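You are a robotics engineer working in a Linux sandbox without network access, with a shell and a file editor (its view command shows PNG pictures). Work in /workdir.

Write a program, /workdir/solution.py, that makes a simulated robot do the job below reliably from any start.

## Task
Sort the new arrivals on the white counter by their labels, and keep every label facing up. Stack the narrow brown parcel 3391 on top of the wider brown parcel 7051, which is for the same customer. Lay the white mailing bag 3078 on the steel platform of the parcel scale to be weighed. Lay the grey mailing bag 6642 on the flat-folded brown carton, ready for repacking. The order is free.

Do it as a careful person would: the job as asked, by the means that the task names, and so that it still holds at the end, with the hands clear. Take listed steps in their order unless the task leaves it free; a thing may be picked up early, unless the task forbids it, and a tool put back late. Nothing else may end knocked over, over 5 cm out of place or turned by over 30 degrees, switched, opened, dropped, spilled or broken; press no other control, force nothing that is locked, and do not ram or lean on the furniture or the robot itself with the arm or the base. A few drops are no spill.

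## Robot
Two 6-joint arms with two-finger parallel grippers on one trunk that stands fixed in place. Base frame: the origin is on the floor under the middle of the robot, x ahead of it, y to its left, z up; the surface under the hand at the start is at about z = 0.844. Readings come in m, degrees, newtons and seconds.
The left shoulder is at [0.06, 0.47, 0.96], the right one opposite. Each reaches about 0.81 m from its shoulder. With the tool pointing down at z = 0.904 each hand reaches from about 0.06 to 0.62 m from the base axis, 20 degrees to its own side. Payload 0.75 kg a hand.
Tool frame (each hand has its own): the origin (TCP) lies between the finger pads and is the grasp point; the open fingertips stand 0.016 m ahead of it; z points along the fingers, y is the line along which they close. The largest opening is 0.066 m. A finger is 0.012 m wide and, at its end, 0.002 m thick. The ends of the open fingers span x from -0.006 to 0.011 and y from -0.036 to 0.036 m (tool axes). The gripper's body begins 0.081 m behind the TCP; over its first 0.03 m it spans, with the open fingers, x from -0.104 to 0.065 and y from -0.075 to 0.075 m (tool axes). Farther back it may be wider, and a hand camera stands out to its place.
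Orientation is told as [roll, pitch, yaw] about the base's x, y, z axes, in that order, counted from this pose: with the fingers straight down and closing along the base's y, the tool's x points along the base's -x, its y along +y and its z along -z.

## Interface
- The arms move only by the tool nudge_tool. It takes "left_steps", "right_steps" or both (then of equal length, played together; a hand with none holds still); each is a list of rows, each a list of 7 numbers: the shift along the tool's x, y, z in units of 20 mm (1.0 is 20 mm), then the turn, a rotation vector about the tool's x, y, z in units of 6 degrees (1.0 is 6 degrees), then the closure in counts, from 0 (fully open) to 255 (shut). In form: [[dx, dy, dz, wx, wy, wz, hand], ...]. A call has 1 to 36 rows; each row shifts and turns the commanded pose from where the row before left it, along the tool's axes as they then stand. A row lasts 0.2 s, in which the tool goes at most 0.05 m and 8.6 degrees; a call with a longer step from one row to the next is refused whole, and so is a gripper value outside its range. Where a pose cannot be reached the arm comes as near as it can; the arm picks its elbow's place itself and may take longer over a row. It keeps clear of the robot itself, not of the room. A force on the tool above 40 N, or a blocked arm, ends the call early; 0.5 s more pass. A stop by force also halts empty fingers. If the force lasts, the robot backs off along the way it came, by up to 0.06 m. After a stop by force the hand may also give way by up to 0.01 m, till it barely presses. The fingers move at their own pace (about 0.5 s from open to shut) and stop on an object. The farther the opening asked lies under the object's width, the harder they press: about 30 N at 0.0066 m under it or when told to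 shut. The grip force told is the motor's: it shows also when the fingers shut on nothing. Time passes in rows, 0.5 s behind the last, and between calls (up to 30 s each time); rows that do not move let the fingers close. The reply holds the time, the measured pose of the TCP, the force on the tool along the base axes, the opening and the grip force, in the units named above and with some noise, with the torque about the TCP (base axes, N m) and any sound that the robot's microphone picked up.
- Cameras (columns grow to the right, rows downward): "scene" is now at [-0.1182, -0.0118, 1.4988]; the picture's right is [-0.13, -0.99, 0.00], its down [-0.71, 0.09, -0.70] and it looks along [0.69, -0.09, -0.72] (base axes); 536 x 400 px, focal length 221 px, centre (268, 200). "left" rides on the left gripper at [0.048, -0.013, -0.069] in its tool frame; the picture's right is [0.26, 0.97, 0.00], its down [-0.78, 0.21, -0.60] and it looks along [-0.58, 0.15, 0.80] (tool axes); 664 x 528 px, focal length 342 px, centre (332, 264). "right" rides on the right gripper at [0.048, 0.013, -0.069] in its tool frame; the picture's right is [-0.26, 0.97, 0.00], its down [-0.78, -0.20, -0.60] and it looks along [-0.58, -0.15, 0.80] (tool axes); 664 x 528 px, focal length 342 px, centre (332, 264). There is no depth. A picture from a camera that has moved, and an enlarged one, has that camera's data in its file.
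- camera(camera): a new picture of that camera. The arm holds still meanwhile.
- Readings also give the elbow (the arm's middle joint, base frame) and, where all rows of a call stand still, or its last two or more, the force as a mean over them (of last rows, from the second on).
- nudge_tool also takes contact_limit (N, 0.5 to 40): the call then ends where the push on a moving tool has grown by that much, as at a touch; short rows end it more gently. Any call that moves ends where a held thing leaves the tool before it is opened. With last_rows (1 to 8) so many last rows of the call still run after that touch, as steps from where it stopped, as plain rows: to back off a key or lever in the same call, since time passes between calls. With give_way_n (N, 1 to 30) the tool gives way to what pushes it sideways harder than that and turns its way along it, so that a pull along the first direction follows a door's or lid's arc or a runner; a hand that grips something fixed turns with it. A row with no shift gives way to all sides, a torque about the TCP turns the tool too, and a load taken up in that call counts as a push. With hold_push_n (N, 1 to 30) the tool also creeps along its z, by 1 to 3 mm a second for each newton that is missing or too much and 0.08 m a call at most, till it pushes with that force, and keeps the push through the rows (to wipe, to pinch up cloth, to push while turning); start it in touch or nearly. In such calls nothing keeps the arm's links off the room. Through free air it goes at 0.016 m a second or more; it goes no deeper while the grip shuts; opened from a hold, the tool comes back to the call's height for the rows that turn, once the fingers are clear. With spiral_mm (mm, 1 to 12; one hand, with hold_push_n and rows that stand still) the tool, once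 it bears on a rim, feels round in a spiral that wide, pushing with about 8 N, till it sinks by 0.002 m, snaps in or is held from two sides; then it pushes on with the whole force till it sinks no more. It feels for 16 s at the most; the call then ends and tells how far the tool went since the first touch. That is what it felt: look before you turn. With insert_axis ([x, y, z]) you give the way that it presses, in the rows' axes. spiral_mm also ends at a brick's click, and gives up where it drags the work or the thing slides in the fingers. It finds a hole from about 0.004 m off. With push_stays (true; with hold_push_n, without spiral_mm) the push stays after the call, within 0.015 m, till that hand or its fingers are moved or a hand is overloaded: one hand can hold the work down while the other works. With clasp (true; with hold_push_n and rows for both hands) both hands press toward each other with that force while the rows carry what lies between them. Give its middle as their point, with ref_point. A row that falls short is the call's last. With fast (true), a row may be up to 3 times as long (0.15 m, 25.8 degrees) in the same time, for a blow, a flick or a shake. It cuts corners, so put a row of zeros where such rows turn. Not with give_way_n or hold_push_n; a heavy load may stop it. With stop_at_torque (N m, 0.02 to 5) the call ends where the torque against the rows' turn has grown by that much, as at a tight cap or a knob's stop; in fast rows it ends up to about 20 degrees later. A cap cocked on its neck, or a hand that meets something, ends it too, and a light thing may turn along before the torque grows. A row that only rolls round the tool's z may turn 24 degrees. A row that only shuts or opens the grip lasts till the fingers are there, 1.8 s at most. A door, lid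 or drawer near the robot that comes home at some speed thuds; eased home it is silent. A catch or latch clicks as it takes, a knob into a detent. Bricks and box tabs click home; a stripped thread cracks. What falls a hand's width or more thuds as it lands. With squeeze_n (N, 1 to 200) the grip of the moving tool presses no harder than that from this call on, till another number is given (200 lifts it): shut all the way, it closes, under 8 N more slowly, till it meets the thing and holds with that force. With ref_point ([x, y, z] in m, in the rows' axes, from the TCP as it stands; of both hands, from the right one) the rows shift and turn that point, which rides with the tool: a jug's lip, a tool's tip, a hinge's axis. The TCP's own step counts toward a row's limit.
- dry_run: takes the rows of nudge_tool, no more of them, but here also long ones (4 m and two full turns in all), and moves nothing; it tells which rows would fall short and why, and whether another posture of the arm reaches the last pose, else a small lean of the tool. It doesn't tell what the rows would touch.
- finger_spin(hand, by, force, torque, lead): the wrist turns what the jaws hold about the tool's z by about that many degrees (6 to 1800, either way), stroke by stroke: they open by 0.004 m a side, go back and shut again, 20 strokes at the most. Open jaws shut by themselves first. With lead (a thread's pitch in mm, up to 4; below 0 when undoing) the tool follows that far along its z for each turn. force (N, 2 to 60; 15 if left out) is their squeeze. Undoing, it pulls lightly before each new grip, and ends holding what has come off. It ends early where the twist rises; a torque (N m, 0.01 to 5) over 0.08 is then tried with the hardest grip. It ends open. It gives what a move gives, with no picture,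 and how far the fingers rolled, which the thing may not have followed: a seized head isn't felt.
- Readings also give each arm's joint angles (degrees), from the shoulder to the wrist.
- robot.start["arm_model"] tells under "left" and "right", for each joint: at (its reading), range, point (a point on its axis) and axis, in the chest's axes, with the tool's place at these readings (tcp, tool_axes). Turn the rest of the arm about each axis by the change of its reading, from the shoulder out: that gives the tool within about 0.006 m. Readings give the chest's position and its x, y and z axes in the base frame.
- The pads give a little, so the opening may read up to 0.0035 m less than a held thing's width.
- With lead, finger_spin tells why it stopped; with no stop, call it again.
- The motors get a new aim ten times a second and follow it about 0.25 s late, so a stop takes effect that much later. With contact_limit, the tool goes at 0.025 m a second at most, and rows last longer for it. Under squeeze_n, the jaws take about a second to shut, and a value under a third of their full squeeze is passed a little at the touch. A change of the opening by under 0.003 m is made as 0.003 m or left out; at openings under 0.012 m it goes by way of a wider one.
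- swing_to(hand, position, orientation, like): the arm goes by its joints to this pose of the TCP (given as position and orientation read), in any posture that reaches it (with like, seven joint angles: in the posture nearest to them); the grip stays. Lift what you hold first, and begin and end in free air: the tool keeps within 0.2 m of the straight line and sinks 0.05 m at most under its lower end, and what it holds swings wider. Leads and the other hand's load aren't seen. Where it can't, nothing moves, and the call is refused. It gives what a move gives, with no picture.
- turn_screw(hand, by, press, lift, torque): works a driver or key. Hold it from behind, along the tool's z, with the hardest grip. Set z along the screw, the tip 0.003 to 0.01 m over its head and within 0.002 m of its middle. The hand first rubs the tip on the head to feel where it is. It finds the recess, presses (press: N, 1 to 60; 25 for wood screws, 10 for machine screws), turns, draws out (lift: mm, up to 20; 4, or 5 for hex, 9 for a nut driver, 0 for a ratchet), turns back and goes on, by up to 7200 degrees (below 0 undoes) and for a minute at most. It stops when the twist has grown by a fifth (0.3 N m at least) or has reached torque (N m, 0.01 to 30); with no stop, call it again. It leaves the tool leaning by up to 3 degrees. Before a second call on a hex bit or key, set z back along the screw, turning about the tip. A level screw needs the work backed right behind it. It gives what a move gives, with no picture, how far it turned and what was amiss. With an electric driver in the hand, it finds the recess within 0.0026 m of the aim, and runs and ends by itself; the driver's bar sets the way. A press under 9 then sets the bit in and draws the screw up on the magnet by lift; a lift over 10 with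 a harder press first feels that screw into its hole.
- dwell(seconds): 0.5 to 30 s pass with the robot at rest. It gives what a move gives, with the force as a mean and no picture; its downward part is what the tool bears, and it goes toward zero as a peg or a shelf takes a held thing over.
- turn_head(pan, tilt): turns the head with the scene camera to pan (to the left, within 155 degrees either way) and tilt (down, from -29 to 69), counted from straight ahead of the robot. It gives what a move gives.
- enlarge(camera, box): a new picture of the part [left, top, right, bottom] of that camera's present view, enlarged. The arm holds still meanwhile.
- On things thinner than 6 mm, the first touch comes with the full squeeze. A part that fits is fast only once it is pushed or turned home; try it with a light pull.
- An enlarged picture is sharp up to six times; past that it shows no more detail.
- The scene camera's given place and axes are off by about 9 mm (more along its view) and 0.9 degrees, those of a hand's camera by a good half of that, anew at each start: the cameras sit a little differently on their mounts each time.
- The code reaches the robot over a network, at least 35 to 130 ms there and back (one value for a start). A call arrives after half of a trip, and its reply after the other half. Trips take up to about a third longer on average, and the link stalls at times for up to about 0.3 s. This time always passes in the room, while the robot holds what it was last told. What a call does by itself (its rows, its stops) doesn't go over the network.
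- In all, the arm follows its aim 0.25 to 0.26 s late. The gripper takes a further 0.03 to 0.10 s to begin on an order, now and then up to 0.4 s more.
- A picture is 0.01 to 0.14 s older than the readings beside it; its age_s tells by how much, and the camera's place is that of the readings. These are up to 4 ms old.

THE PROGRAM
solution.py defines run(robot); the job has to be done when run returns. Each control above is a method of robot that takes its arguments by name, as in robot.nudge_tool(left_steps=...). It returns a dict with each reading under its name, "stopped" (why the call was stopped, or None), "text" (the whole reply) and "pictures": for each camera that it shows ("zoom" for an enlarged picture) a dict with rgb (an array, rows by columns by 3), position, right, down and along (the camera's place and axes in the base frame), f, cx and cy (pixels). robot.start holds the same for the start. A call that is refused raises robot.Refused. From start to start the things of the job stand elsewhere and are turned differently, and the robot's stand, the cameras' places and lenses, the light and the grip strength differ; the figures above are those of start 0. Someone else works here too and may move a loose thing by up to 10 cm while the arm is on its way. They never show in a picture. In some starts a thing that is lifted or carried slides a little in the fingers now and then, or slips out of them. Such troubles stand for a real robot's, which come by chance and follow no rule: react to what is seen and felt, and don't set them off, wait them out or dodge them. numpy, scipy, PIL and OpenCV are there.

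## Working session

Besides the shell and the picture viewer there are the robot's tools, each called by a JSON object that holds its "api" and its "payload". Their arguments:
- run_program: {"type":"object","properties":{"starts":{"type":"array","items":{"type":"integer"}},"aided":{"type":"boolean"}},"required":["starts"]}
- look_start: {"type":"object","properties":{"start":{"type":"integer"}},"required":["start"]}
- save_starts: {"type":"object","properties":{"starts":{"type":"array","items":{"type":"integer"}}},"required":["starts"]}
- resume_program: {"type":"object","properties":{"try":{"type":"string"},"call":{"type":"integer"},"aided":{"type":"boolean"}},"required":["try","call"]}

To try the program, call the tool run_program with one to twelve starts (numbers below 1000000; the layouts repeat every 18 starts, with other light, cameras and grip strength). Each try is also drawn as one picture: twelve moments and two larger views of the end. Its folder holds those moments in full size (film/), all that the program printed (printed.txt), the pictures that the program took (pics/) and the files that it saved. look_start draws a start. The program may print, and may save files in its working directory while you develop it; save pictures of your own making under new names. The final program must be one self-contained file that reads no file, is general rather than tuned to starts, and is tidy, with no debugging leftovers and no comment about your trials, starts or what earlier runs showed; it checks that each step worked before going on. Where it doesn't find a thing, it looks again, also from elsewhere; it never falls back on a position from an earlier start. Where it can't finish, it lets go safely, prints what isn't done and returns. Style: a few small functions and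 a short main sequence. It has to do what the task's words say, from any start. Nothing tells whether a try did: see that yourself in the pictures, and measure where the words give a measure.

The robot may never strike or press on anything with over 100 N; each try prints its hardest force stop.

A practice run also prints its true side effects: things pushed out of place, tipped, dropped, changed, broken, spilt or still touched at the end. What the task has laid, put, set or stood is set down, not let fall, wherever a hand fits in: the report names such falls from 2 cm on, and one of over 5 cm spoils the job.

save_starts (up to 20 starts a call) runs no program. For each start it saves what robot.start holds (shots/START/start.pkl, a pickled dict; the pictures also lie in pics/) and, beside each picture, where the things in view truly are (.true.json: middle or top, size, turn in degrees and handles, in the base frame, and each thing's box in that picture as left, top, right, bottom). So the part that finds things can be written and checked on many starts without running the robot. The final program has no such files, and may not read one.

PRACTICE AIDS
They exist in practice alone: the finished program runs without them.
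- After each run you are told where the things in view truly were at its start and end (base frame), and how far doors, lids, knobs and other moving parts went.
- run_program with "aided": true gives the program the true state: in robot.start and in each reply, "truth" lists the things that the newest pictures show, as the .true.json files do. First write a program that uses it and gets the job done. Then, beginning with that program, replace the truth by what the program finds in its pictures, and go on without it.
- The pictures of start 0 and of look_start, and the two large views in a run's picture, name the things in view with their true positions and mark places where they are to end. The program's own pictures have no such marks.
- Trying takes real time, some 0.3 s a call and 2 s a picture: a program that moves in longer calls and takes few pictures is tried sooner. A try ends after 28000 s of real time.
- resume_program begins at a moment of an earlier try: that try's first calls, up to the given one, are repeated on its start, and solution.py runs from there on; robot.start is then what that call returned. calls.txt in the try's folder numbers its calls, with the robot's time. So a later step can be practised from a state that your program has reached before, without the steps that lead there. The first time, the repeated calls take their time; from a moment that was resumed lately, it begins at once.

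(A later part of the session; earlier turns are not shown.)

View /workdir/v/m0.png

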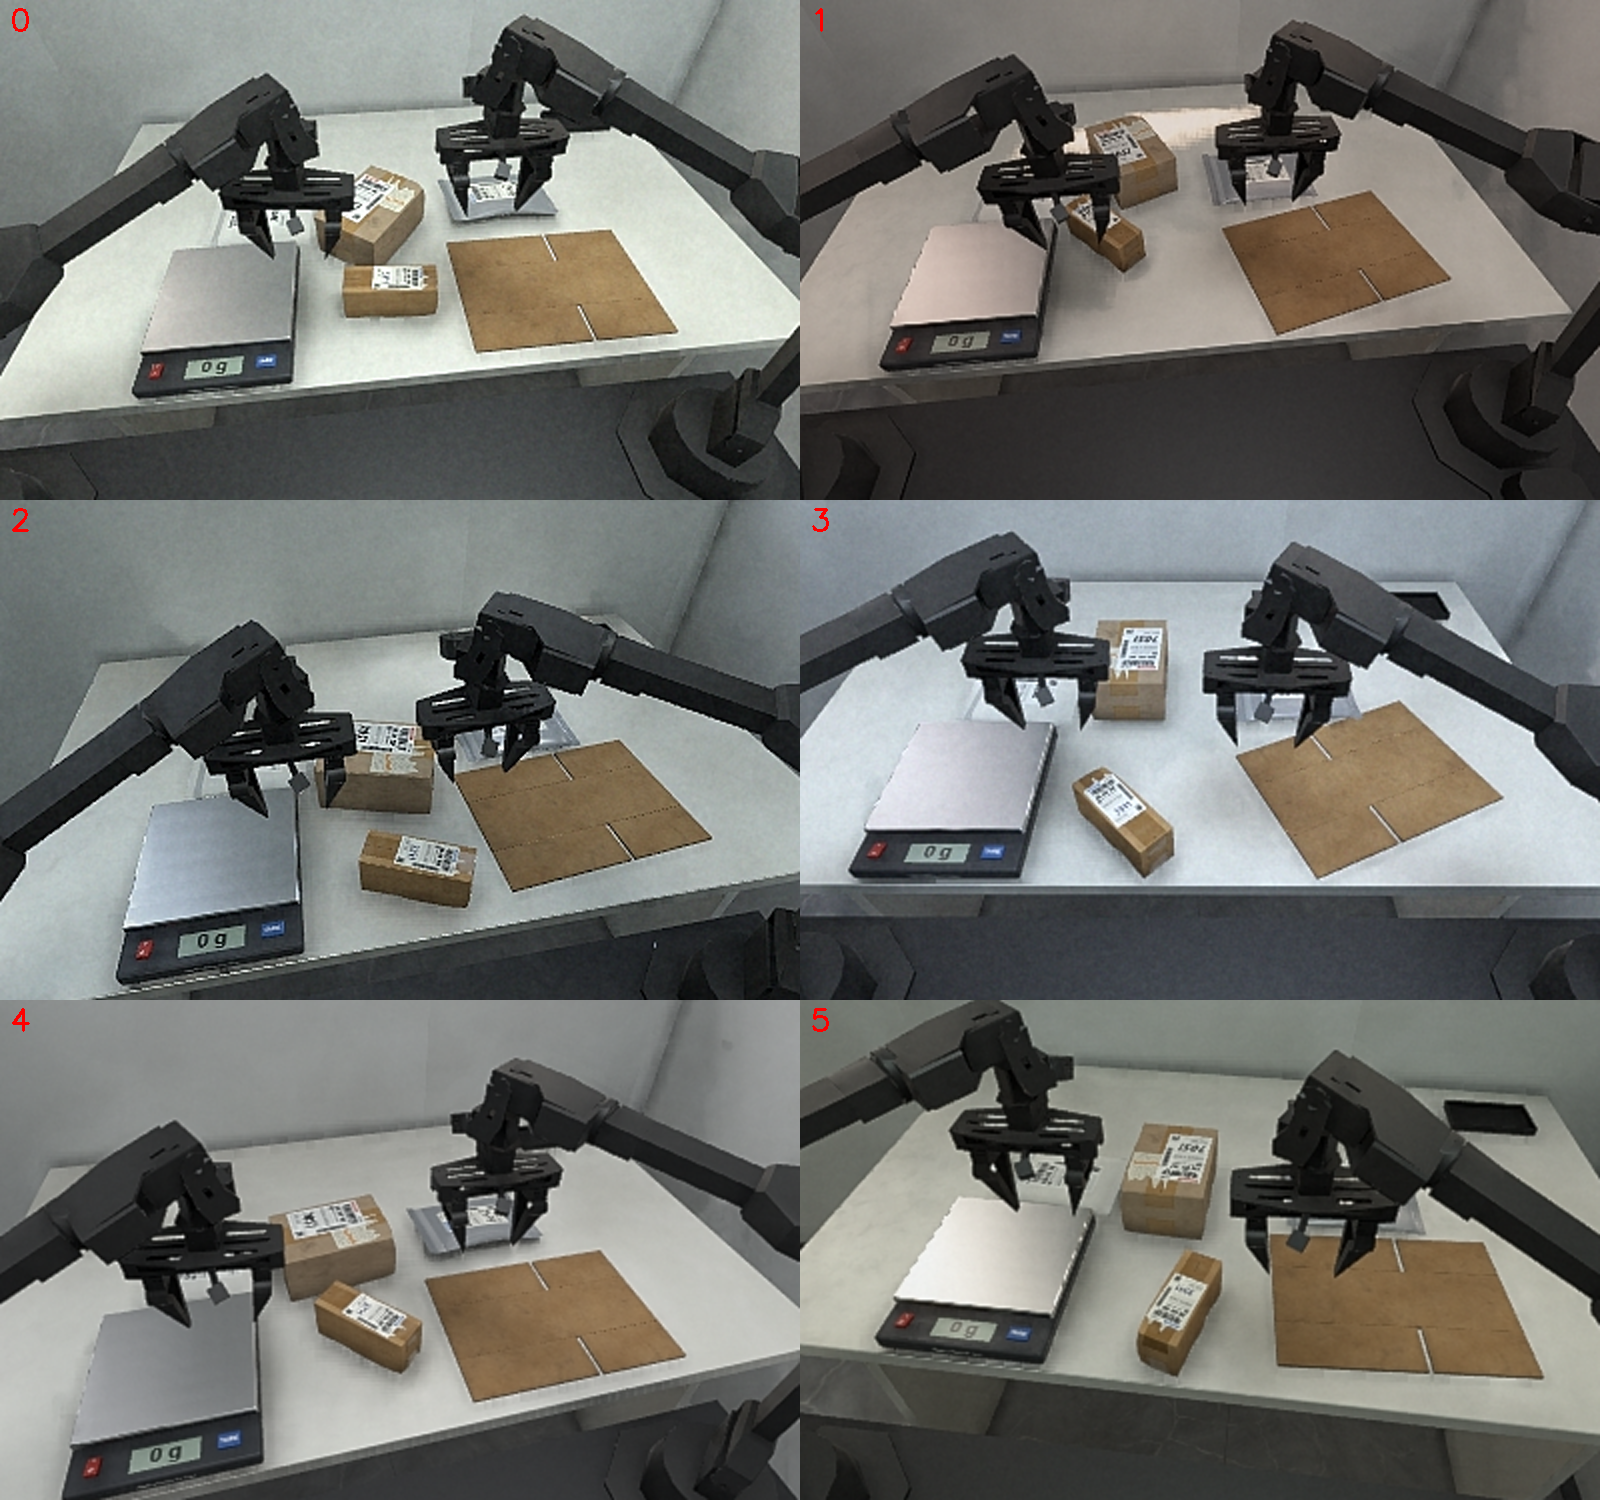

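View /workdir/v/m1.png

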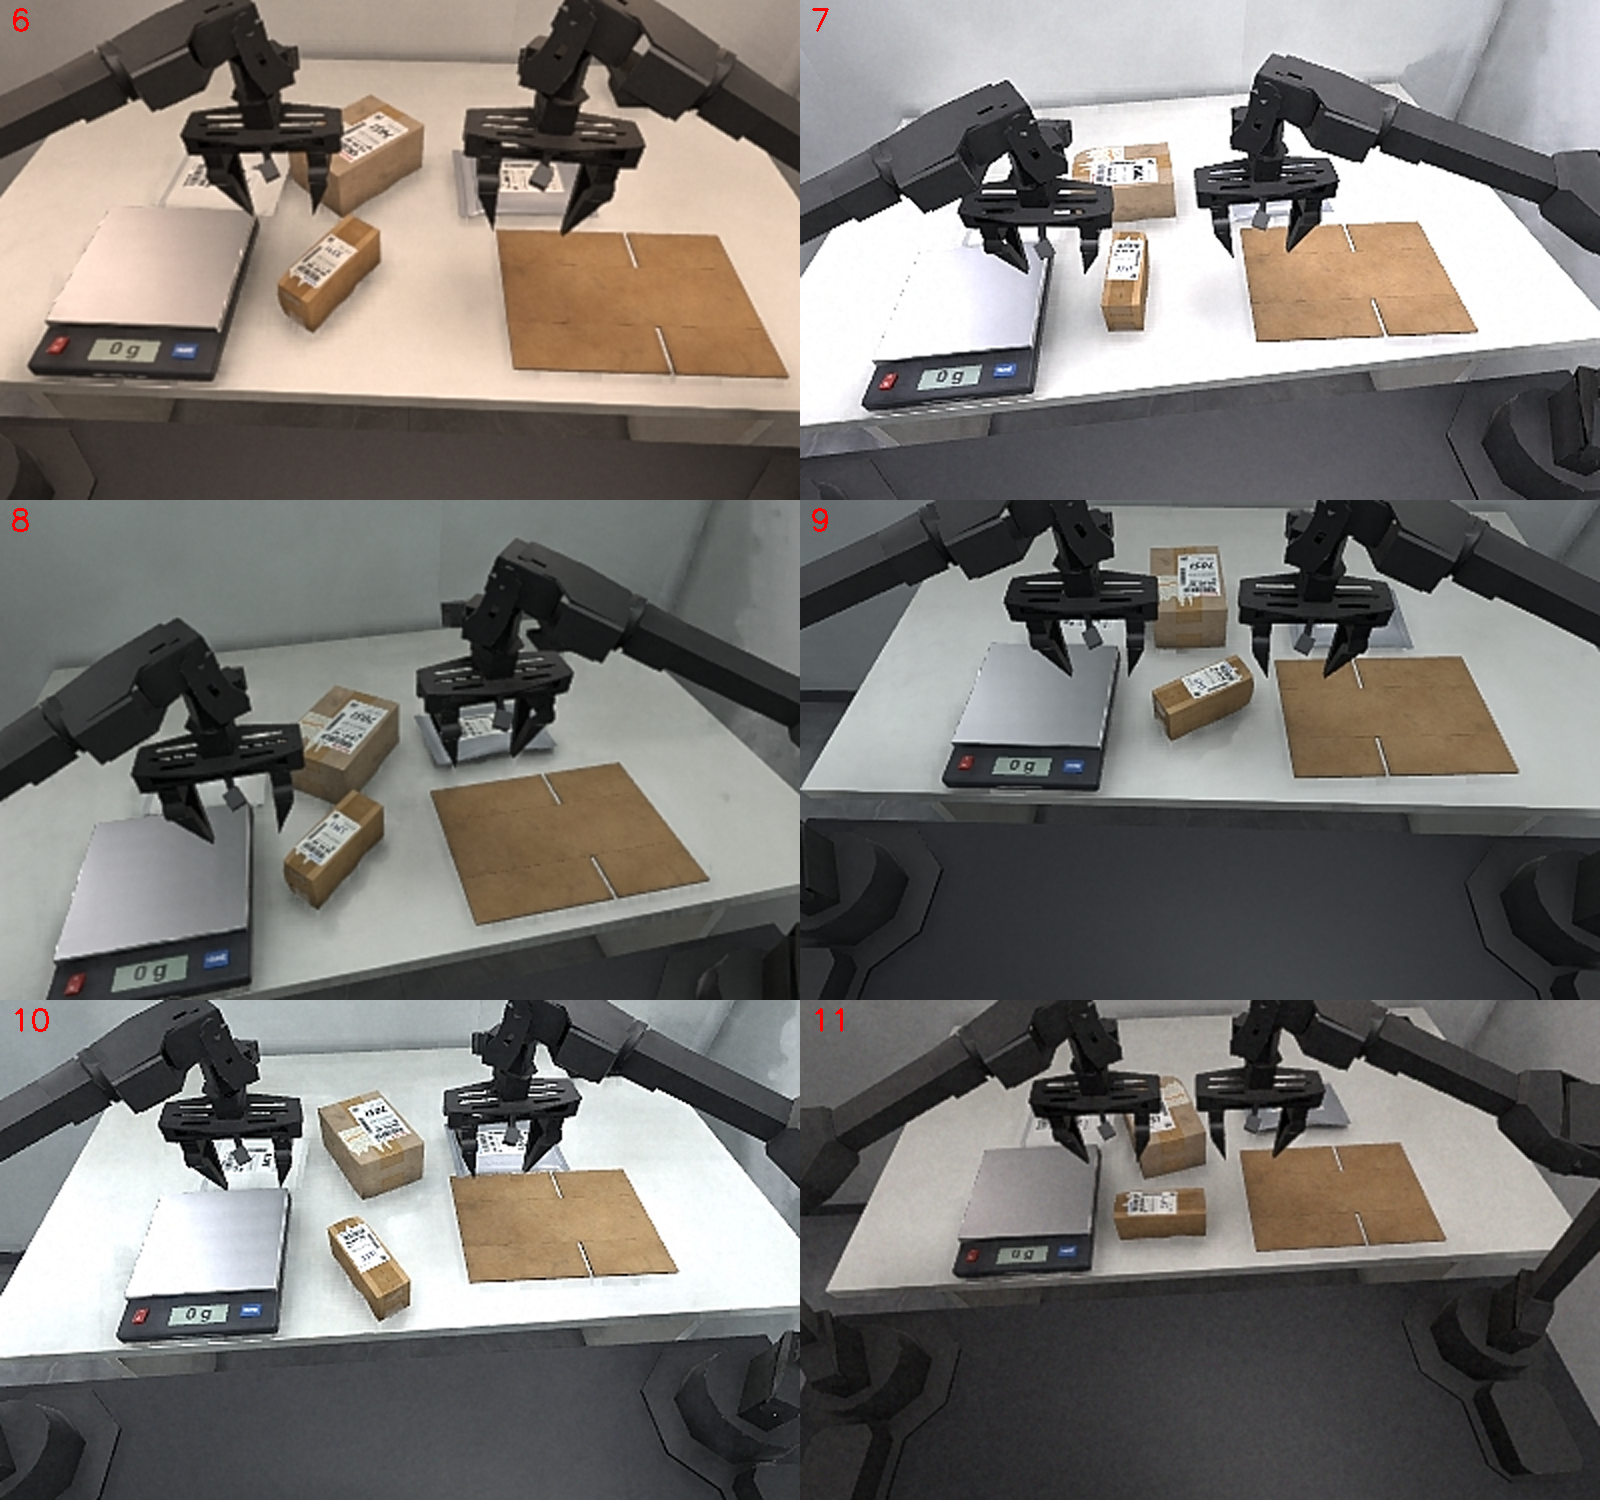

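View /workdir/v/m2.png

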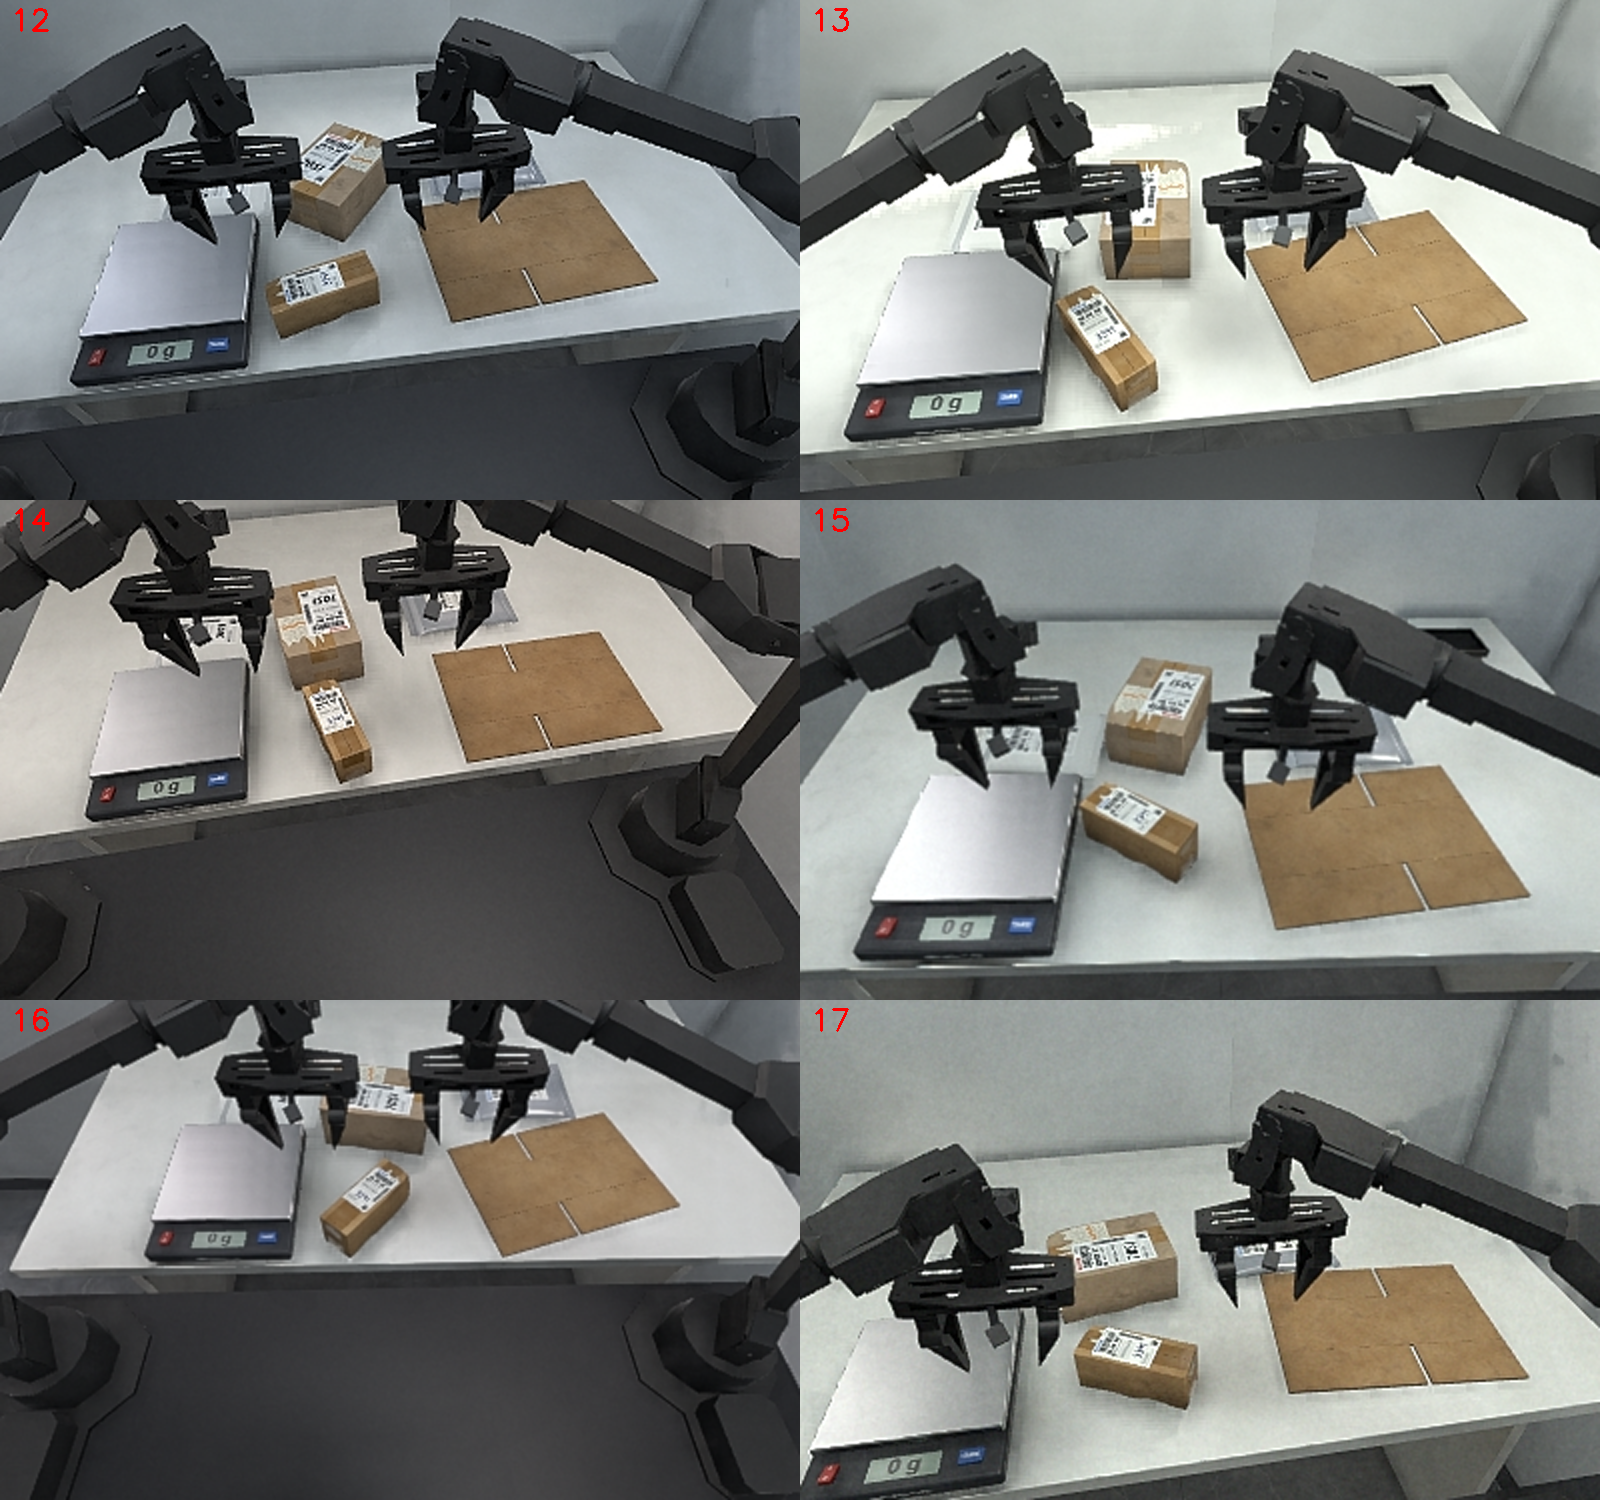

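```bash
cd /workdir; python3 -c "
import json,pickle,numpy as np
for i in range(18):
    t=json.load(open(f'shots/{i}/pics/000_scene.true.json'))['things']
    s=pickle.load(open(f'shots/{i}/start.pkl','rb'))
    print(i,s['left_position'],s['right_position'],s['chest position'],s['head pan, tilt'],s['pictures']['scene']['position'],s['pictures']['scene']['f'],s['pictures']['left']['f'])
    for o in t:
        if o['name']=='mailing bag':
            c=np.array(o['corners']);e=c[1]-c[0];f=c[2]-c[1]
            print('   bag',o['centre'],np.round([np.linalg.norm(e),np.linalg.norm(f)],3),round(np.degrees(np.arctan2(e[1],e[0]))),o['top_z'])
        elif 'size' in o and o['name']!='scale platform': print('  ',o['name'],o.get('centre',o.get('top')),o['size'],o['yaw'],o.get('foot_top_z'))
"
```

```text
0 [0.2838, 0.0636, 1.093] [0.3029, -0.1842, 1.1338] [-0.0001, -0.0002, 0.96] [-7.6, 45.7] [-0.1182 -0.0118  1.4988] 221.3 342.0
   parcel [0.368, -0.059, 0.881] [0.061, 0.164, 0.074] 175.0 [0.844, 0.919]
   parcel [0.557, -0.042, 0.891] [0.139, 0.199, 0.094] -128.0 [0.844, 0.939]
   bag [0.624, 0.198, 0.854] [0.159 0.217] 176 0.866
   bag [0.641, -0.33, 0.857] [0.237 0.169] 92 0.879
   flat-folded carton [0.38, -0.37, 0.847] [0.36, 0.26, 0.006] -90.0 [0.844, 0.85]
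   parcel scale [0.37, 0.23, 0.866] [0.24, 0.29, 0.044] -90.0 [0.844, 0.888]
1 [0.2685, 0.1106, 1.0932] [0.317, -0.1584, 1.0938] [-0.0, -0.0002, 0.96] [-5.9, 48.2] [-0.1203 -0.0089  1.495 ] 211.0 342.0
   parcel [0.466, 0.11, 0.881] [0.061, 0.164, 0.074] -46.0 [0.844, 0.919]
   parcel [0.679, 0.057, 0.891] [0.139, 0.199, 0.094] -68.0 [0.844, 0.939]
   bag [0.624, 0.299, 0.854] [0.16  0.218] 176 0.866
   bag [0.638, -0.232, 0.855] [0.238 0.169] 92 0.869
   flat-folded carton [0.396, -0.331, 0.847] [0.36, 0.26, 0.006] -77.0 [0.844, 0.85]
   parcel scale [0.37, 0.33, 0.866] [0.24, 0.29, 0.044] -90.0 [0.844, 0.888]
2 [0.2863, 0.0495, 1.0925] [0.2988, -0.19, 1.0939] [0.0001, -0.0001, 0.96] [-10.6, 41.3] [-0.1149 -0.0172  1.5059] 251.5 342.0
   parcel [0.309, -0.114, 0.881] [0.061, 0.164, 0.074] 157.0 [0.844, 0.919]
   parcel [0.531, -0.09, 0.891] [0.139, 0.199, 0.094] 164.0 [0.844, 0.939]
   bag [0.624, 0.148, 0.854] [0.159 0.217] 176 0.866
   bag [0.638, -0.382, 0.855] [0.237 0.169] 92 0.869
   flat-folded carton [0.413, -0.419, 0.847] [0.36, 0.26, 0.006] -85.0 [0.844, 0.85]
   parcel scale [0.37, 0.18, 0.866] [0.24, 0.29, 0.044] -90.0 [0.844, 0.888]
3 [0.3038, 0.1832, 1.0941] [0.2802, -0.0744, 1.093] [0.0, -0.0, 0.9601] [0.5, 46.3] [-1.1440e-01  7.0000e-04  1.4943e+00] 253.8 342.0
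   parcel [0.308, 0.119, 0.881] [0.061, 0.164, 0.074] -46.0 [0.844, 0.919]
   parcel [0.656, 0.138, 0.891] [0.139, 0.199, 0.094] 90.0 [0.844, 0.939]
   bag [0.624, 0.349, 0.854] [0.16  0.218] 176 0.866
   bag [0.639, -0.183, 0.854] [0.238 0.168] 92 0.868
   flat-folded carton [0.421, -0.277, 0.847] [0.36, 0.26, 0.006] 114.0 [0.844, 0.85]
   parcel scale [0.37, 0.38, 0.866] [0.24, 0.29, 0.044] -90.0 [0.844, 0.888]
4 [0.2818, 0.0691, 1.0923] [0.3295, -0.2583, 1.0947] [0.0001, 0.0002, 0.9599] [-13.1, 39.9] [-0.1146 -0.0216  1.5083] 252.9 342.0
   parcel [0.396, -0.112, 0.881] [0.061, 0.164, 0.074] 135.0 [0.844, 0.919]
   parcel [0.592, -0.085, 0.891] [0.139, 0.199, 0.094] -172.0 [0.844, 0.939]
   bag [0.624, 0.149, 0.854] [0.16  0.218] 176 0.866
   bag [0.641, -0.38, 0.857] [0.237 0.169] 92 0.879
   flat-folded carton [0.38, -0.42, 0.847] [0.36, 0.26, 0.006] -90.0 [0.844, 0.85]
   parcel scale [0.37, 0.18, 0.866] [0.24, 0.29, 0.044] -90.0 [0.844, 0.888]
5 [0.3444, 0.2381, 1.0941] [0.2847, -0.0578, 1.0924] [0.0001, -0.0001, 0.9599] [5.9, 44.7] [-0.1169  0.0094  1.5005] 276.9 342.0
   parcel [0.369, 0.084, 0.881] [0.061, 0.164, 0.074] 74.0 [0.844, 0.919]
   parcel [0.651, 0.141, 0.891] [0.139, 0.199, 0.094] 88.0 [0.844, 0.939]
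   bag [0.674, 0.349, 0.854] [0.16  0.218] 176 0.866
   bag [0.688, -0.182, 0.855] [0.238 0.169] 92 0.869
   flat-folded carton [0.46, -0.226, 0.847] [0.36, 0.26, 0.006] -86.0 [0.844, 0.85]
   parcel scale [0.42, 0.38, 0.866] [0.24, 0.29, 0.044] -90.0 [0.844, 0.888]
6 [0.316, 0.1603, 1.093] [0.2719, -0.1026, 1.1207] [-0.0, 0.0, 0.9599] [1.9, 45.7] [-0.1174  0.0031  1.4989] 277.9 342.0
   parcel [0.393, 0.126, 0.881] [0.061, 0.164, 0.074] 58.0 [0.844, 0.919]
   parcel [0.66, 0.112, 0.891] [0.139, 0.199, 0.094] 47.0 [0.844, 0.939]
   bag [0.624, 0.349, 0.854] [0.16  0.218] 176 0.866
   bag [0.638, -0.182, 0.855] [0.238 0.169] 92 0.869
   flat-folded carton [0.394, -0.308, 0.847] [0.36, 0.26, 0.006] -90.0 [0.844, 0.85]
   parcel scale [0.37, 0.38, 0.866] [0.24, 0.29, 0.044] -90.0 [0.844, 0.888]
7 [0.2611, 0.1278, 1.0934] [0.265, -0.1176, 1.0935] [0.0001, 0.0001, 0.9599] [-5.9, 45.3] [-0.1174 -0.0093  1.4995] 228.7 342.0
   parcel [0.403, 0.067, 0.881] [0.061, 0.164, 0.074] -96.0 [0.844, 0.919]
   parcel [0.655, 0.071, 0.891] [0.139, 0.199, 0.094] 1.0 [0.844, 0.939]
   bag [0.624, 0.299, 0.854] [0.16  0.218] 176 0.866
   bag [0.638, -0.232, 0.855] [0.238 0.169] 92 0.869
   flat-folded carton [0.392, -0.323, 0.847] [0.36, 0.26, 0.006] -94.0 [0.844, 0.85]
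   parcel scale [0.37, 0.33, 0.866] [0.24, 0.29, 0.044] -90.0 [0.844, 0.888]
8 [0.2803, 0.0772, 1.0928] [0.2978, -0.1922, 1.1329] [0.0, 0.0001, 0.96] [-11.4, 40.5] [-0.1145 -0.0186  1.5072] 260.2 342.0
   parcel [0.395, -0.016, 0.881] [0.061, 0.164, 0.074] 44.0 [0.844, 0.919]
   parcel [0.619, -0.05, 0.891] [0.139, 0.199, 0.094] 52.0 [0.844, 0.939]
   bag [0.624, 0.199, 0.854] [0.16  0.218] 176 0.866
   bag [0.641, -0.33, 0.857] [0.237 0.169] 92 0.879
   flat-folded carton [0.38, -0.37, 0.847] [0.36, 0.26, 0.006] -90.0 [0.844, 0.85]
   parcel scale [0.37, 0.23, 0.866] [0.24, 0.29, 0.044] -90.0 [0.844, 0.888]
9 [0.2622, 0.1251, 1.0944] [0.2675, -0.1127, 1.094] [0.0, 0.0001, 0.96] [0.8, 54.7] [-1.2720e-01  1.0000e-03  1.4855e+00] 233.6 342.0
   parcel [0.395, 0.002, 0.881] [0.061, 0.164, 0.074] -148.0 [0.844, 0.919]
   parcel [0.649, 0.04, 0.891] [0.139, 0.199, 0.094] 95.0 [0.844, 0.939]
   bag [0.624, 0.248, 0.854] [0.158 0.218] 176 0.866
   bag [0.638, -0.282, 0.855] [0.237 0.169] 92 0.869
   flat-folded carton [0.4, -0.317, 0.847] [0.36, 0.26, 0.006] 93.0 [0.844, 0.85]
   parcel scale [0.37, 0.28, 0.866] [0.24, 0.29, 0.044] -90.0 [0.844, 0.888]
10 [0.3166, 0.1597, 1.0934] [0.3159, -0.1611, 1.0943] [0.0001, -0.0, 0.9598] [-3.1, 50.5] [-0.1225 -0.0046  1.4916] 227.2 342.0
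   parcel [0.322, 0.017, 0.881] [0.061, 0.164, 0.074] -62.0 [0.844, 0.919]
   parcel [0.623, 0.003, 0.891] [0.139, 0.199, 0.094] 114.0 [0.844, 0.939]
   bag [0.624, 0.249, 0.854] [0.16  0.218] 176 0.866
   bag [0.639, -0.285, 0.855] [0.238 0.168] 91 0.868
   flat-folded carton [0.427, -0.333, 0.847] [0.36, 0.26, 0.006] -91.0 [0.844, 0.85]
   parcel scale [0.37, 0.28, 0.866] [0.24, 0.29, 0.044] -90.0 [0.844, 0.888]
11 [0.2766, 0.0886, 1.0938] [0.2704, -0.1064, 1.0934] [0.0, 0.0002, 0.96] [-2.7, 57.8] [-0.1312 -0.0036  1.4813] 202.2 342.0
   parcel [0.321, 0.032, 0.881] [0.061, 0.164, 0.074] 0.0 [0.844, 0.919]
   parcel [0.555, 0.028, 0.891] [0.139, 0.199, 0.094] -75.0 [0.844, 0.939]
   bag [0.624, 0.248, 0.854] [0.158 0.218] 176 0.866
   bag [0.641, -0.28, 0.857] [0.237 0.169] 92 0.879
   flat-folded carton [0.38, -0.32, 0.847] [0.36, 0.26, 0.006] -90.0 [0.844, 0.85]
   parcel scale [0.37, 0.28, 0.866] [0.24, 0.29, 0.044] -90.0 [0.844, 0.888]
12 [0.2694, 0.1088, 1.0936] [0.261, -0.126, 1.0946] [0.0, 0.0, 0.96] [-7.5, 47.7] [-0.12   -0.0115  1.4959] 236.0 342.0
   parcel [0.321, 0.046, 0.881] [0.061, 0.164, 0.074] 17.0 [0.844, 0.919]
   parcel [0.575, 0.01, 0.891] [0.139, 0.199, 0.094] -125.0 [0.844, 0.939]
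   bag [0.624, 0.248, 0.854] [0.158 0.218] 176 0.866
   bag [0.638, -0.282, 0.855] [0.237 0.169] 92 0.869
   flat-folded carton [0.412, -0.315, 0.847] [0.36, 0.26, 0.006] 95.0 [0.844, 0.85]
   parcel scale [0.37, 0.28, 0.866] [0.24, 0.29, 0.044] -90.0 [0.844, 0.888]
13 [0.2801, 0.0771, 1.0925] [0.2644, -0.1199, 1.0937] [-0.0001, -0.0001, 0.96] [-6.2, 45.2] [-0.1174 -0.0098  1.4996] 268.1 342.0
   parcel [0.32, 0.077, 0.881] [0.061, 0.164, 0.074] -59.0 [0.844, 0.919]
   parcel [0.563, 0.009, 0.891] [0.139, 0.199, 0.094] -94.0 [0.844, 0.939]
   bag [0.624, 0.248, 0.854] [0.158 0.218] 176 0.866
   bag [0.638, -0.283, 0.855] [0.237 0.168] 92 0.869
   flat-folded carton [0.417, -0.352, 0.847] [0.36, 0.26, 0.006] -79.0 [0.844, 0.85]
   parcel scale [0.37, 0.28, 0.866] [0.24, 0.29, 0.044] -90.0 [0.844, 0.888]
14 [0.2652, 0.1176, 1.1198] [0.2597, -0.1299, 1.1195] [0.0001, -0.0, 0.96] [-9.6, 56.0] [-0.13   -0.013   1.4837] 223.1 342.0
   parcel [0.317, 0.005, 0.881] [0.061, 0.164, 0.074] -75.0 [0.844, 0.919]
   parcel [0.55, 0.024, 0.891] [0.139, 0.199, 0.094] 98.0 [0.844, 0.939]
   bag [0.624, 0.248, 0.854] [0.158 0.218] 176 0.866
   bag [0.638, -0.282, 0.855] [0.237 0.169] 92 0.869
   flat-folded carton [0.368, -0.382, 0.847] [0.36, 0.26, 0.006] 91.0 [0.844, 0.85]
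   parcel scale [0.37, 0.28, 0.866] [0.24, 0.29, 0.044] -90.0 [0.844, 0.888]
15 [0.3086, 0.1742, 1.0934] [0.2715, -0.1027, 1.0933] [0.0, -0.0001, 0.96] [-1.8, 42.3] [-0.1141 -0.0028  1.5044] 268.5 342.0
   parcel [0.398, 0.061, 0.881] [0.061, 0.164, 0.074] -33.0 [0.844, 0.919]
   parcel [0.656, 0.034, 0.891] [0.139, 0.199, 0.094] 74.0 [0.844, 0.939]
   bag [0.624, 0.248, 0.854] [0.158 0.218] 176 0.866
   bag [0.638, -0.282, 0.855] [0.237 0.169] 92 0.869
   flat-folded carton [0.407, -0.285, 0.847] [0.36, 0.26, 0.006] -84.0 [0.844, 0.85]
   parcel scale [0.37, 0.28, 0.866] [0.24, 0.29, 0.044] -90.0 [0.844, 0.888]
16 [0.2702, 0.1074, 1.0933] [0.2715, -0.1027, 1.0938] [-0.0, -0.0, 0.9602] [-1.5, 58.0] [-0.1314 -0.0019  1.4811] 216.5 342.0
   parcel [0.31, 0.034, 0.881] [0.061, 0.164, 0.074] -131.0 [0.844, 0.919]
   parcel [0.547, 0.013, 0.891] [0.139, 0.199, 0.094] -10.0 [0.844, 0.939]
   bag [0.624, 0.248, 0.854] [0.158 0.218] 176 0.866
   bag [0.638, -0.282, 0.855] [0.237 0.169] 92 0.869
   flat-folded carton [0.401, -0.331, 0.847] [0.36, 0.26, 0.006] 106.0 [0.844, 0.85]
   parcel scale [0.37, 0.28, 0.866] [0.24, 0.29, 0.044] -90.0 [0.844, 0.888]
17 [0.2679, 0.1115, 1.0943] [0.3151, -0.1625, 1.0933] [-0.0, -0.0002, 0.9599] [-9.0, 37.2] [-0.1112 -0.0152  1.5128] 273.4 342.0
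   parcel [0.409, -0.015, 0.881] [0.061, 0.164, 0.074] -24.0 [0.844, 0.919]
   parcel [0.63, 0.013, 0.891] [0.139, 0.199, 0.094] 10.0 [0.844, 0.939]
   bag [0.674, 0.249, 0.854] [0.16  0.218] 176 0.866
   bag [0.689, -0.283, 0.855] [0.238 0.17 ] 92 0.868
   flat-folded carton [0.467, -0.418, 0.847] [0.36, 0.26, 0.006] -95.0 [0.844, 0.85]
   parcel scale [0.42, 0.28, 0.866] [0.24, 0.29, 0.044] -90.0 [0.844, 0.888]
```

```bash
cd /workdir; cat > lib.py <<'EOF'
import numpy as np, cv2, pickle, json
from scipy.spatial.transform import Rotation as Rot
R0=np.diag([-1.,1.,-1.])
def rot(o): return Rot.from_euler('xyz',o,degrees=True).as_matrix()@R0
def ori(R): return Rot.from_matrix(R@R0.T).as_euler('xyz',degrees=True)
class Arm:
    def __init__(s,robot,side,st):
        s.r=robot;s.side=side;s.st=st
        s.p=np.array(st['last'][side+'_position']);s.R=rot(st['last'][side+'_orientation']);s.g=0
    def pose(s):
        l=s.st['last'];return np.array(l[s.side+'_position']),rot(l[s.side+'_orientation'])
    def rows(s,p0,R0_,p,R,step=0.03,ang=7,g=None,n=None):
        rv=Rot.from_matrix(R0_.T@R).as_rotvec()
        n=n or max(1,int(np.ceil(max(np.linalg.norm(p-p0)/step,np.degrees(np.linalg.norm(rv))/ang))))
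        out=[];Rc=R0_.copy()
        for i in range(n):
            d=Rc.T@(p-p0)/n
            out.append([*(d/0.02),*(np.degrees(rv)/n/6),s.g if g is None else g])
            Rc=Rc@Rot.from_rotvec(rv/n).as_matrix()
        return [[float(x) for x in r] for r in out]
    def go(s,p,R=None,step=0.03,still=0,g=None,**kw):
        p=np.array(p,float)
        if R is None:R=s.R
        if g is not None:s.g=g
        rows=s.rows(s.p,s.R,p,R,step)+[[0,0,0,0,0,0,s.g]]*still
        while rows:
            r=s.r.nudge_tool(**{s.side+'_steps':rows[:36]},**kw);rows=rows[36:]
            s.st['last']=r
            if r['stopped']:break
        s.p=p;s.R=R
        print(s.side,'cmd',np.round(p,4),np.round(ori(R),1),'got',r[s.side+'_position'],r[s.side+'_orientation'],'F',r[s.side+'_force'],'gap',r[s.side+'_finger_gap'],r[s.side+'_gripper_force'],r['stopped'],'t',r['time_s'])
        return r
EOF
cat > mk.sh <<'EOF'
#!/bin/bash
cat lib.py $1 > solution.py
EOF
chmod +x mk.sh
cat > p1.py <<'EOF'
def run(robot):
    st={'last':robot.start}
    print(robot.start.get('truth'))
    L=Arm(robot,'left',st);R=Arm(robot,'right',st)
    r=L.go([0.25,0.50,1.10],rot([0,0,0]))
    print(r['text']);print(r.keys(),r['pictures'].keys())
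    R.go([0.25,-0.62,1.10],rot([0,0,0]))
    r=robot.camera(camera='scene');print(r['text'])
    r=robot.enlarge(camera='scene',box=[160,150,250,217]);print(r['text'])
    r=robot.enlarge(camera='scene',box=[275,150,365,217])
    r=robot.enlarge(camera='scene',box=[220,160,320,245])
    L.go([0.50,0.2,1.05],rot([0,0,0]))
    robot.camera(camera='left')
    R.go([0.52,-0.33,1.05],rot([0,0,0]))
    robot.camera(camera='right')
    L.go([0.60,0.2,0.95],rot([0,0,0]))
    robot.camera(camera='left')
    R.go([0.62,-0.33,0.95],rot([0,0,0]))
    robot.camera(camera='right')
    r=robot.dry_run(left_steps=[[-5,0,0,0,0,0,0],[-2,0,0,0,0,0,0],[-2,0,0,0,0,0,0],[-2,0,0,0,0,0,0]]);print(r)
EOF
./mk.sh p1.py
```

```text
(no output)
```

{"api": "run_program", "payload": {"starts": [0], "aided": true}}

```text
start 0: the program ran to its end; ended at 17 s after 15 calls; force stops 0; side effects: none; picture: runs/002_start0/film.png
truly, at the start (base frame, m): parcel middle [0.368, -0.059, 0.881], turned 175.0 degrees; parcel middle [0.557, -0.042, 0.891], turned -128.0 degrees; mailing bag middle [0.624, 0.198, 0.854]; scale platform top [0.399, 0.23, 0.888], turned -90.0 degrees; mailing bag middle [0.641, -0.33, 0.857]; flat-folded carton middle [0.38, -0.37, 0.847], turned -90.0 degrees; scale tare key middle [0.254, 0.15, 0.877], slid to -0.0 (shut 0.0, open 0.002); parcel scale middle [0.37, 0.23, 0.866], turned -90.0 degrees; scale power switch middle [0.255, 0.315, 0.879], turned to 12.0 degrees (shut -12.0, open 12.0)
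truly, at the end (base frame, m): parcel middle [0.368, -0.059, 0.881], turned 175.0 degrees; parcel middle [0.557, -0.042, 0.891], turned -128.0 degrees; mailing bag middle [0.624, 0.198, 0.854]; scale platform top [0.399, 0.23, 0.888], turned -90.0 degrees; mailing bag middle [0.641, -0.33, 0.857]; flat-folded carton middle [0.38, -0.37, 0.847], turned -90.0 degrees; parcel scale middle [0.37, 0.23, 0.866], turned -90.0 degrees; scale tare key middle [0.254, 0.15, 0.877], slid to -0.0 (shut 0.0, open 0.002); scale power switch middle [0.255, 0.315, 0.879], turned to 12.0 degrees (shut -12.0, open 12.0)
truly, parts that move: scale tare key slides from 0 (shut) to 2 (open) mm: -0 at the start, -0 to -0 on the way, -0 at the end; scale power switch turns from -12 (shut) to 12 (open) degrees: 12 at the start, 12 to 12 on the way, 12 at the end
', 'head pan, tilt', 'truth', 'pictures']) dict_keys([])
right cmd [ 0.25 -0.62  1.1 ] [0. 0. 0.] got [0.2469, -0.6166, 1.0953] [1.2, 0.4, 0.0] F [-7.2, 7.6, -8.3] gap 0.066 0.1 None t 7.1
taken
5.96 times; it has an f, cx and cy of its own
left cmd [0.5  0.2  1.05] [0. 0. 0.] got [0.4997, 0.2054, 1.0523] [-0.6, 0.1, 0.2] F [-21.6, 13.8, -10.7] gap 0.066 0.0 None t 10.7
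right cmd [ 0.52 -0.33  1.05] [0. 0. 0.] got [0.5196, -0.3323, 1.0493] [0.5, 0.5, 0.0] F [-21.9, -7.5, -11.9] gap 0.066 0.1 None t 14.2
left cmd [0.6  0.2  0.95] [0. 0. 0.] got [0.5424, 0.2002, 1.0086] [-0.5, 0.1, 0.3] F [-11.6, 5.7, -2.0] gap 0.066 0.0 None t 15.4
right cmd [ 0.62 -0.33  0.95] [0. 0. 0.] got [0.6146, -0.3286, 0.9495] [0.4, 0.9, -0.1] F [-15.7, -3.2, -1.6] gap 0.066 0.1 None t 17.0
{'stopped': None, 'text': 'left hand would fall short: row 1, 2, 3, 4 (row 1: the arm is stretched; short by 0.099 m and 0.0 degrees; no clear posture reaches the last pose from here)', 'left hand would fall short': 'row 1, 2, 3, 4 (row 1: the arm is stretched; short by 0.099 m and 0.0 degrees; no clear posture reaches the last pose from here)', 'truth': [{'name': 'parcel', 'centre': [0.368, -0.059, 0.881], 'size': [0.061, 0.164, 0.074], 'yaw': 175.0, 'tilt': 0, 'foot_top_z': [0.844, 0.919]}, {'name': 'parcel', 'centre': [0.557, -0.042, 0.891], 'size': [0.139, 0.199, 0.094], 'yaw': -128.0, 'tilt': 0, 'foot_top_z': [0.844, 0.939]}, {'name': 'mailing bag', 'centre': [0.624, 0.198, 0.854], 'corners': [[0.71, 0.302, 0.859], [0.551, 0.312, 0.852], [0.537, 0.095, 0.852], [0.696, 0.085, 0.859]], 'top_z': 0.866}, {'name': 'scale platform', 'top': [0.399, 0.23, 0.888], 'size': [0.224, 0.216], 'yaw': -90.0}, {'name': 'mailing bag', 'centre': [0.641, -0.33, 0.857], 'corners': [[0.729, -0.446, 0.851], [0.722, -0.209, 0.852], [0.554, -0.214, 0.871], [0.56, -0.449, 0.865]], 'top_z': 0.879}, {'name': 'flat-folded carton', 'centre': [0.38, -0.37, 0.847], 'size': [0.36, 0.26, 0.006], 'yaw': -90.0, 'tilt': 0, 'foot_top_z': [0.844, 0.85]}, {'name': 'parcel scale', 'centre': [0.37, 0.23, 0.866], 'size': [0.24, 0.29, 0.044], 'yaw': -90.0, 'tilt': 0, 'foot_top_z': [0.844, 0.888]}, {'name': 'scale tare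 key', 'centre': [0.254, 0.15, 0.877], 'moves': 'slides', 'axis': [0.0, 0.0, -1.0], 'now': -0.0, 'shut_open': [0.0, 0.002]}, {'name': 'scale power switch', 'centre': [0.255, 0.315, 0.879], 'moves': 'turns', 'axis': [0.0, 1.0, 0.0], 'pivot': [0.254, 0.315, 0.877], 'now': 12.0, 'shut_open': [-12.0, 12.0]}], 'pictures': {}}
```

```bash
cd /workdir; ls -R runs/002_start0; cat runs/002_start0/calls.txt; cut -c1-400 runs/002_start0/printed.txt
```

```text
runs/002_start0:
calls.txt
film
film.png
pics
printed.txt
solution.py

runs/002_start0/film:
00_0s.png
01_0s.png
02_7s.png
03_7s.png
04_7s.png
05_7s.png
06_7s.png
07_14s.png
08_14s.png
09_14s.png
10_17s.png
11_17s.png

runs/002_start0/pics:
000_left.json
000_left.png
000_right.json
000_right.png
000_scene.json
000_scene.png
004_scene.json
004_scene.png
005_zoom.json
005_zoom.png
006_zoom.json
006_zoom.png
007_zoom.json
007_zoom.png
009_left.json
009_left.png
012_right.json
012_right.png
014_left.json
014_left.png
016_right.json
016_right.png
1 3.6 s nudge_tool
2 7.1 s nudge_tool
3 7.2 s camera
4 7.2 s enlarge
5 7.3 s enlarge
6 7.4 s enlarge
7 10.7 s nudge_tool
8 10.8 s camera
9 14.2 s nudge_tool
10 14.2 s camera
11 15.4 s nudge_tool
12 15.5 s camera
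13 17.0 s nudge_tool
14 17.1 s camera
15 17.1 s dry_run
[{'name': 'parcel', 'centre': [0.368, -0.059, 0.881], 'size': [0.061, 0.164, 0.074], 'yaw': 175.0, 'tilt': 0, 'foot_top_z': [0.844, 0.919]}, {'name': 'parcel', 'centre': [0.557, -0.042, 0.891], 'size': [0.139, 0.199, 0.094], 'yaw': -128.0, 'tilt': 0, 'foot_top_z': [0.844, 0.939]}, {'name': 'mailing bag', 'centre': [0.624, 0.198, 0.854], 'corners': [[0.71, 0.302, 0.859], [0.551, 0.312, 0.852], [0.5
left cmd [0.25 0.5  1.1 ] [0. 0. 0.] got [0.251, 0.501, 1.0971] [-1.0, 0.3, 0.0] F [9.5, 0.4, 6.8] gap 0.066 0.0 None t 3.6
time_s: 3.6
left_position: [0.251, 0.501, 1.0971]
left_orientation: [-1.0, 0.3, 0.0]
left_force: [9.5, 0.4, 6.8]
left_ft_torque: [0.08, -0.09, 0.05]
left_finger_gap: 0.066
left_gripper_force: 0.0
left_joint angles: [-10.1, -30.5, 0.0, 111.2, 0.9, 99.7, -10.0]
left_elbow: [-0.039, 0.452, 1.2489]
right_position: [0.3029, -0.1841, 1.1338]
right_orientation: [-0.6, 0.5, 0.0]
right_force: [-1.1, -1.6, -2.8]
right_ft_torque: [-0.01, -0.14, -0.03]
right_finger_gap: 0.066
right_gripper_force: 0.0
right_joint angles: [49.7, 5.7, 0.0, 68.7, 0.0, 106.4, 49.6]
right_elbow: [0.1179, -0.402, 1.253]
left joints allow a turn about the tool's z of: [160.0, -180.0]
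chest position: [-0.0001, -0.0002, 0.96]
chest axes: [[1.0, 0.0, 0.0], [0.0, 1.0, 0.0], [0.0, 0.0, 1.0]]
head pan, tilt: [-7.6, 45.7]
dict_keys(['stopped', 'text', 'time_s', 'left_position', 'left_orientation', 'left_force', 'left_ft_torque', 'left_finger_gap', 'left_gripper_force', 'left_joint angles', 'left_elbow', 'right_position', 'right_orientation', 'right_force', 'right_ft_torque', 'right_finger_gap', 'right_gripper_force', 'right_joint angles', 'right_elbow', "left joints allow a turn about the tool's z of", 'chest posit
right cmd [ 0.25 -0.62  1.1 ] [0. 0. 0.] got [0.2469, -0.6166, 1.0953] [1.2, 0.4, 0.0] F [-7.2, 7.6, -8.3] gap 0.066 0.1 None t 7.1
taken
5.96 times; it has an f, cx and cy of its own
left cmd [0.5  0.2  1.05] [0. 0. 0.] got [0.4997, 0.2054, 1.0523] [-0.6, 0.1, 0.2] F [-21.6, 13.8, -10.7] gap 0.066 0.0 None t 10.7
right cmd [ 0.52 -0.33  1.05] [0. 0. 0.] got [0.5196, -0.3323, 1.0493] [0.5, 0.5, 0.0] F [-21.9, -7.5, -11.9] gap 0.066 0.1 None t 14.2
left cmd [0.6  0.2  0.95] [0. 0. 0.] got [0.5424, 0.2002, 1.0086] [-0.5, 0.1, 0.3] F [-11.6, 5.7, -2.0] gap 0.066 0.0 None t 15.4
right cmd [ 0.62 -0.33  0.95] [0. 0. 0.] got [0.6146, -0.3286, 0.9495] [0.4, 0.9, -0.1] F [-15.7, -3.2, -1.6] gap 0.066 0.1 None t 17.0
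{'stopped': None, 'text': 'left hand would fall short: row 1, 2, 3, 4 (row 1: the arm is stretched; short by 0.099 m and 0.0 degrees; no clear posture reaches the last pose from here)', 'left hand would fall short': 'row 1, 2, 3, 4 (row 1: the arm is stretched; short by 0.099 m and 0.0 degrees; no clear posture reaches the last pose from here)', 'truth': [{'name': 'parcel', 'centre': [0.368, -0.05
```

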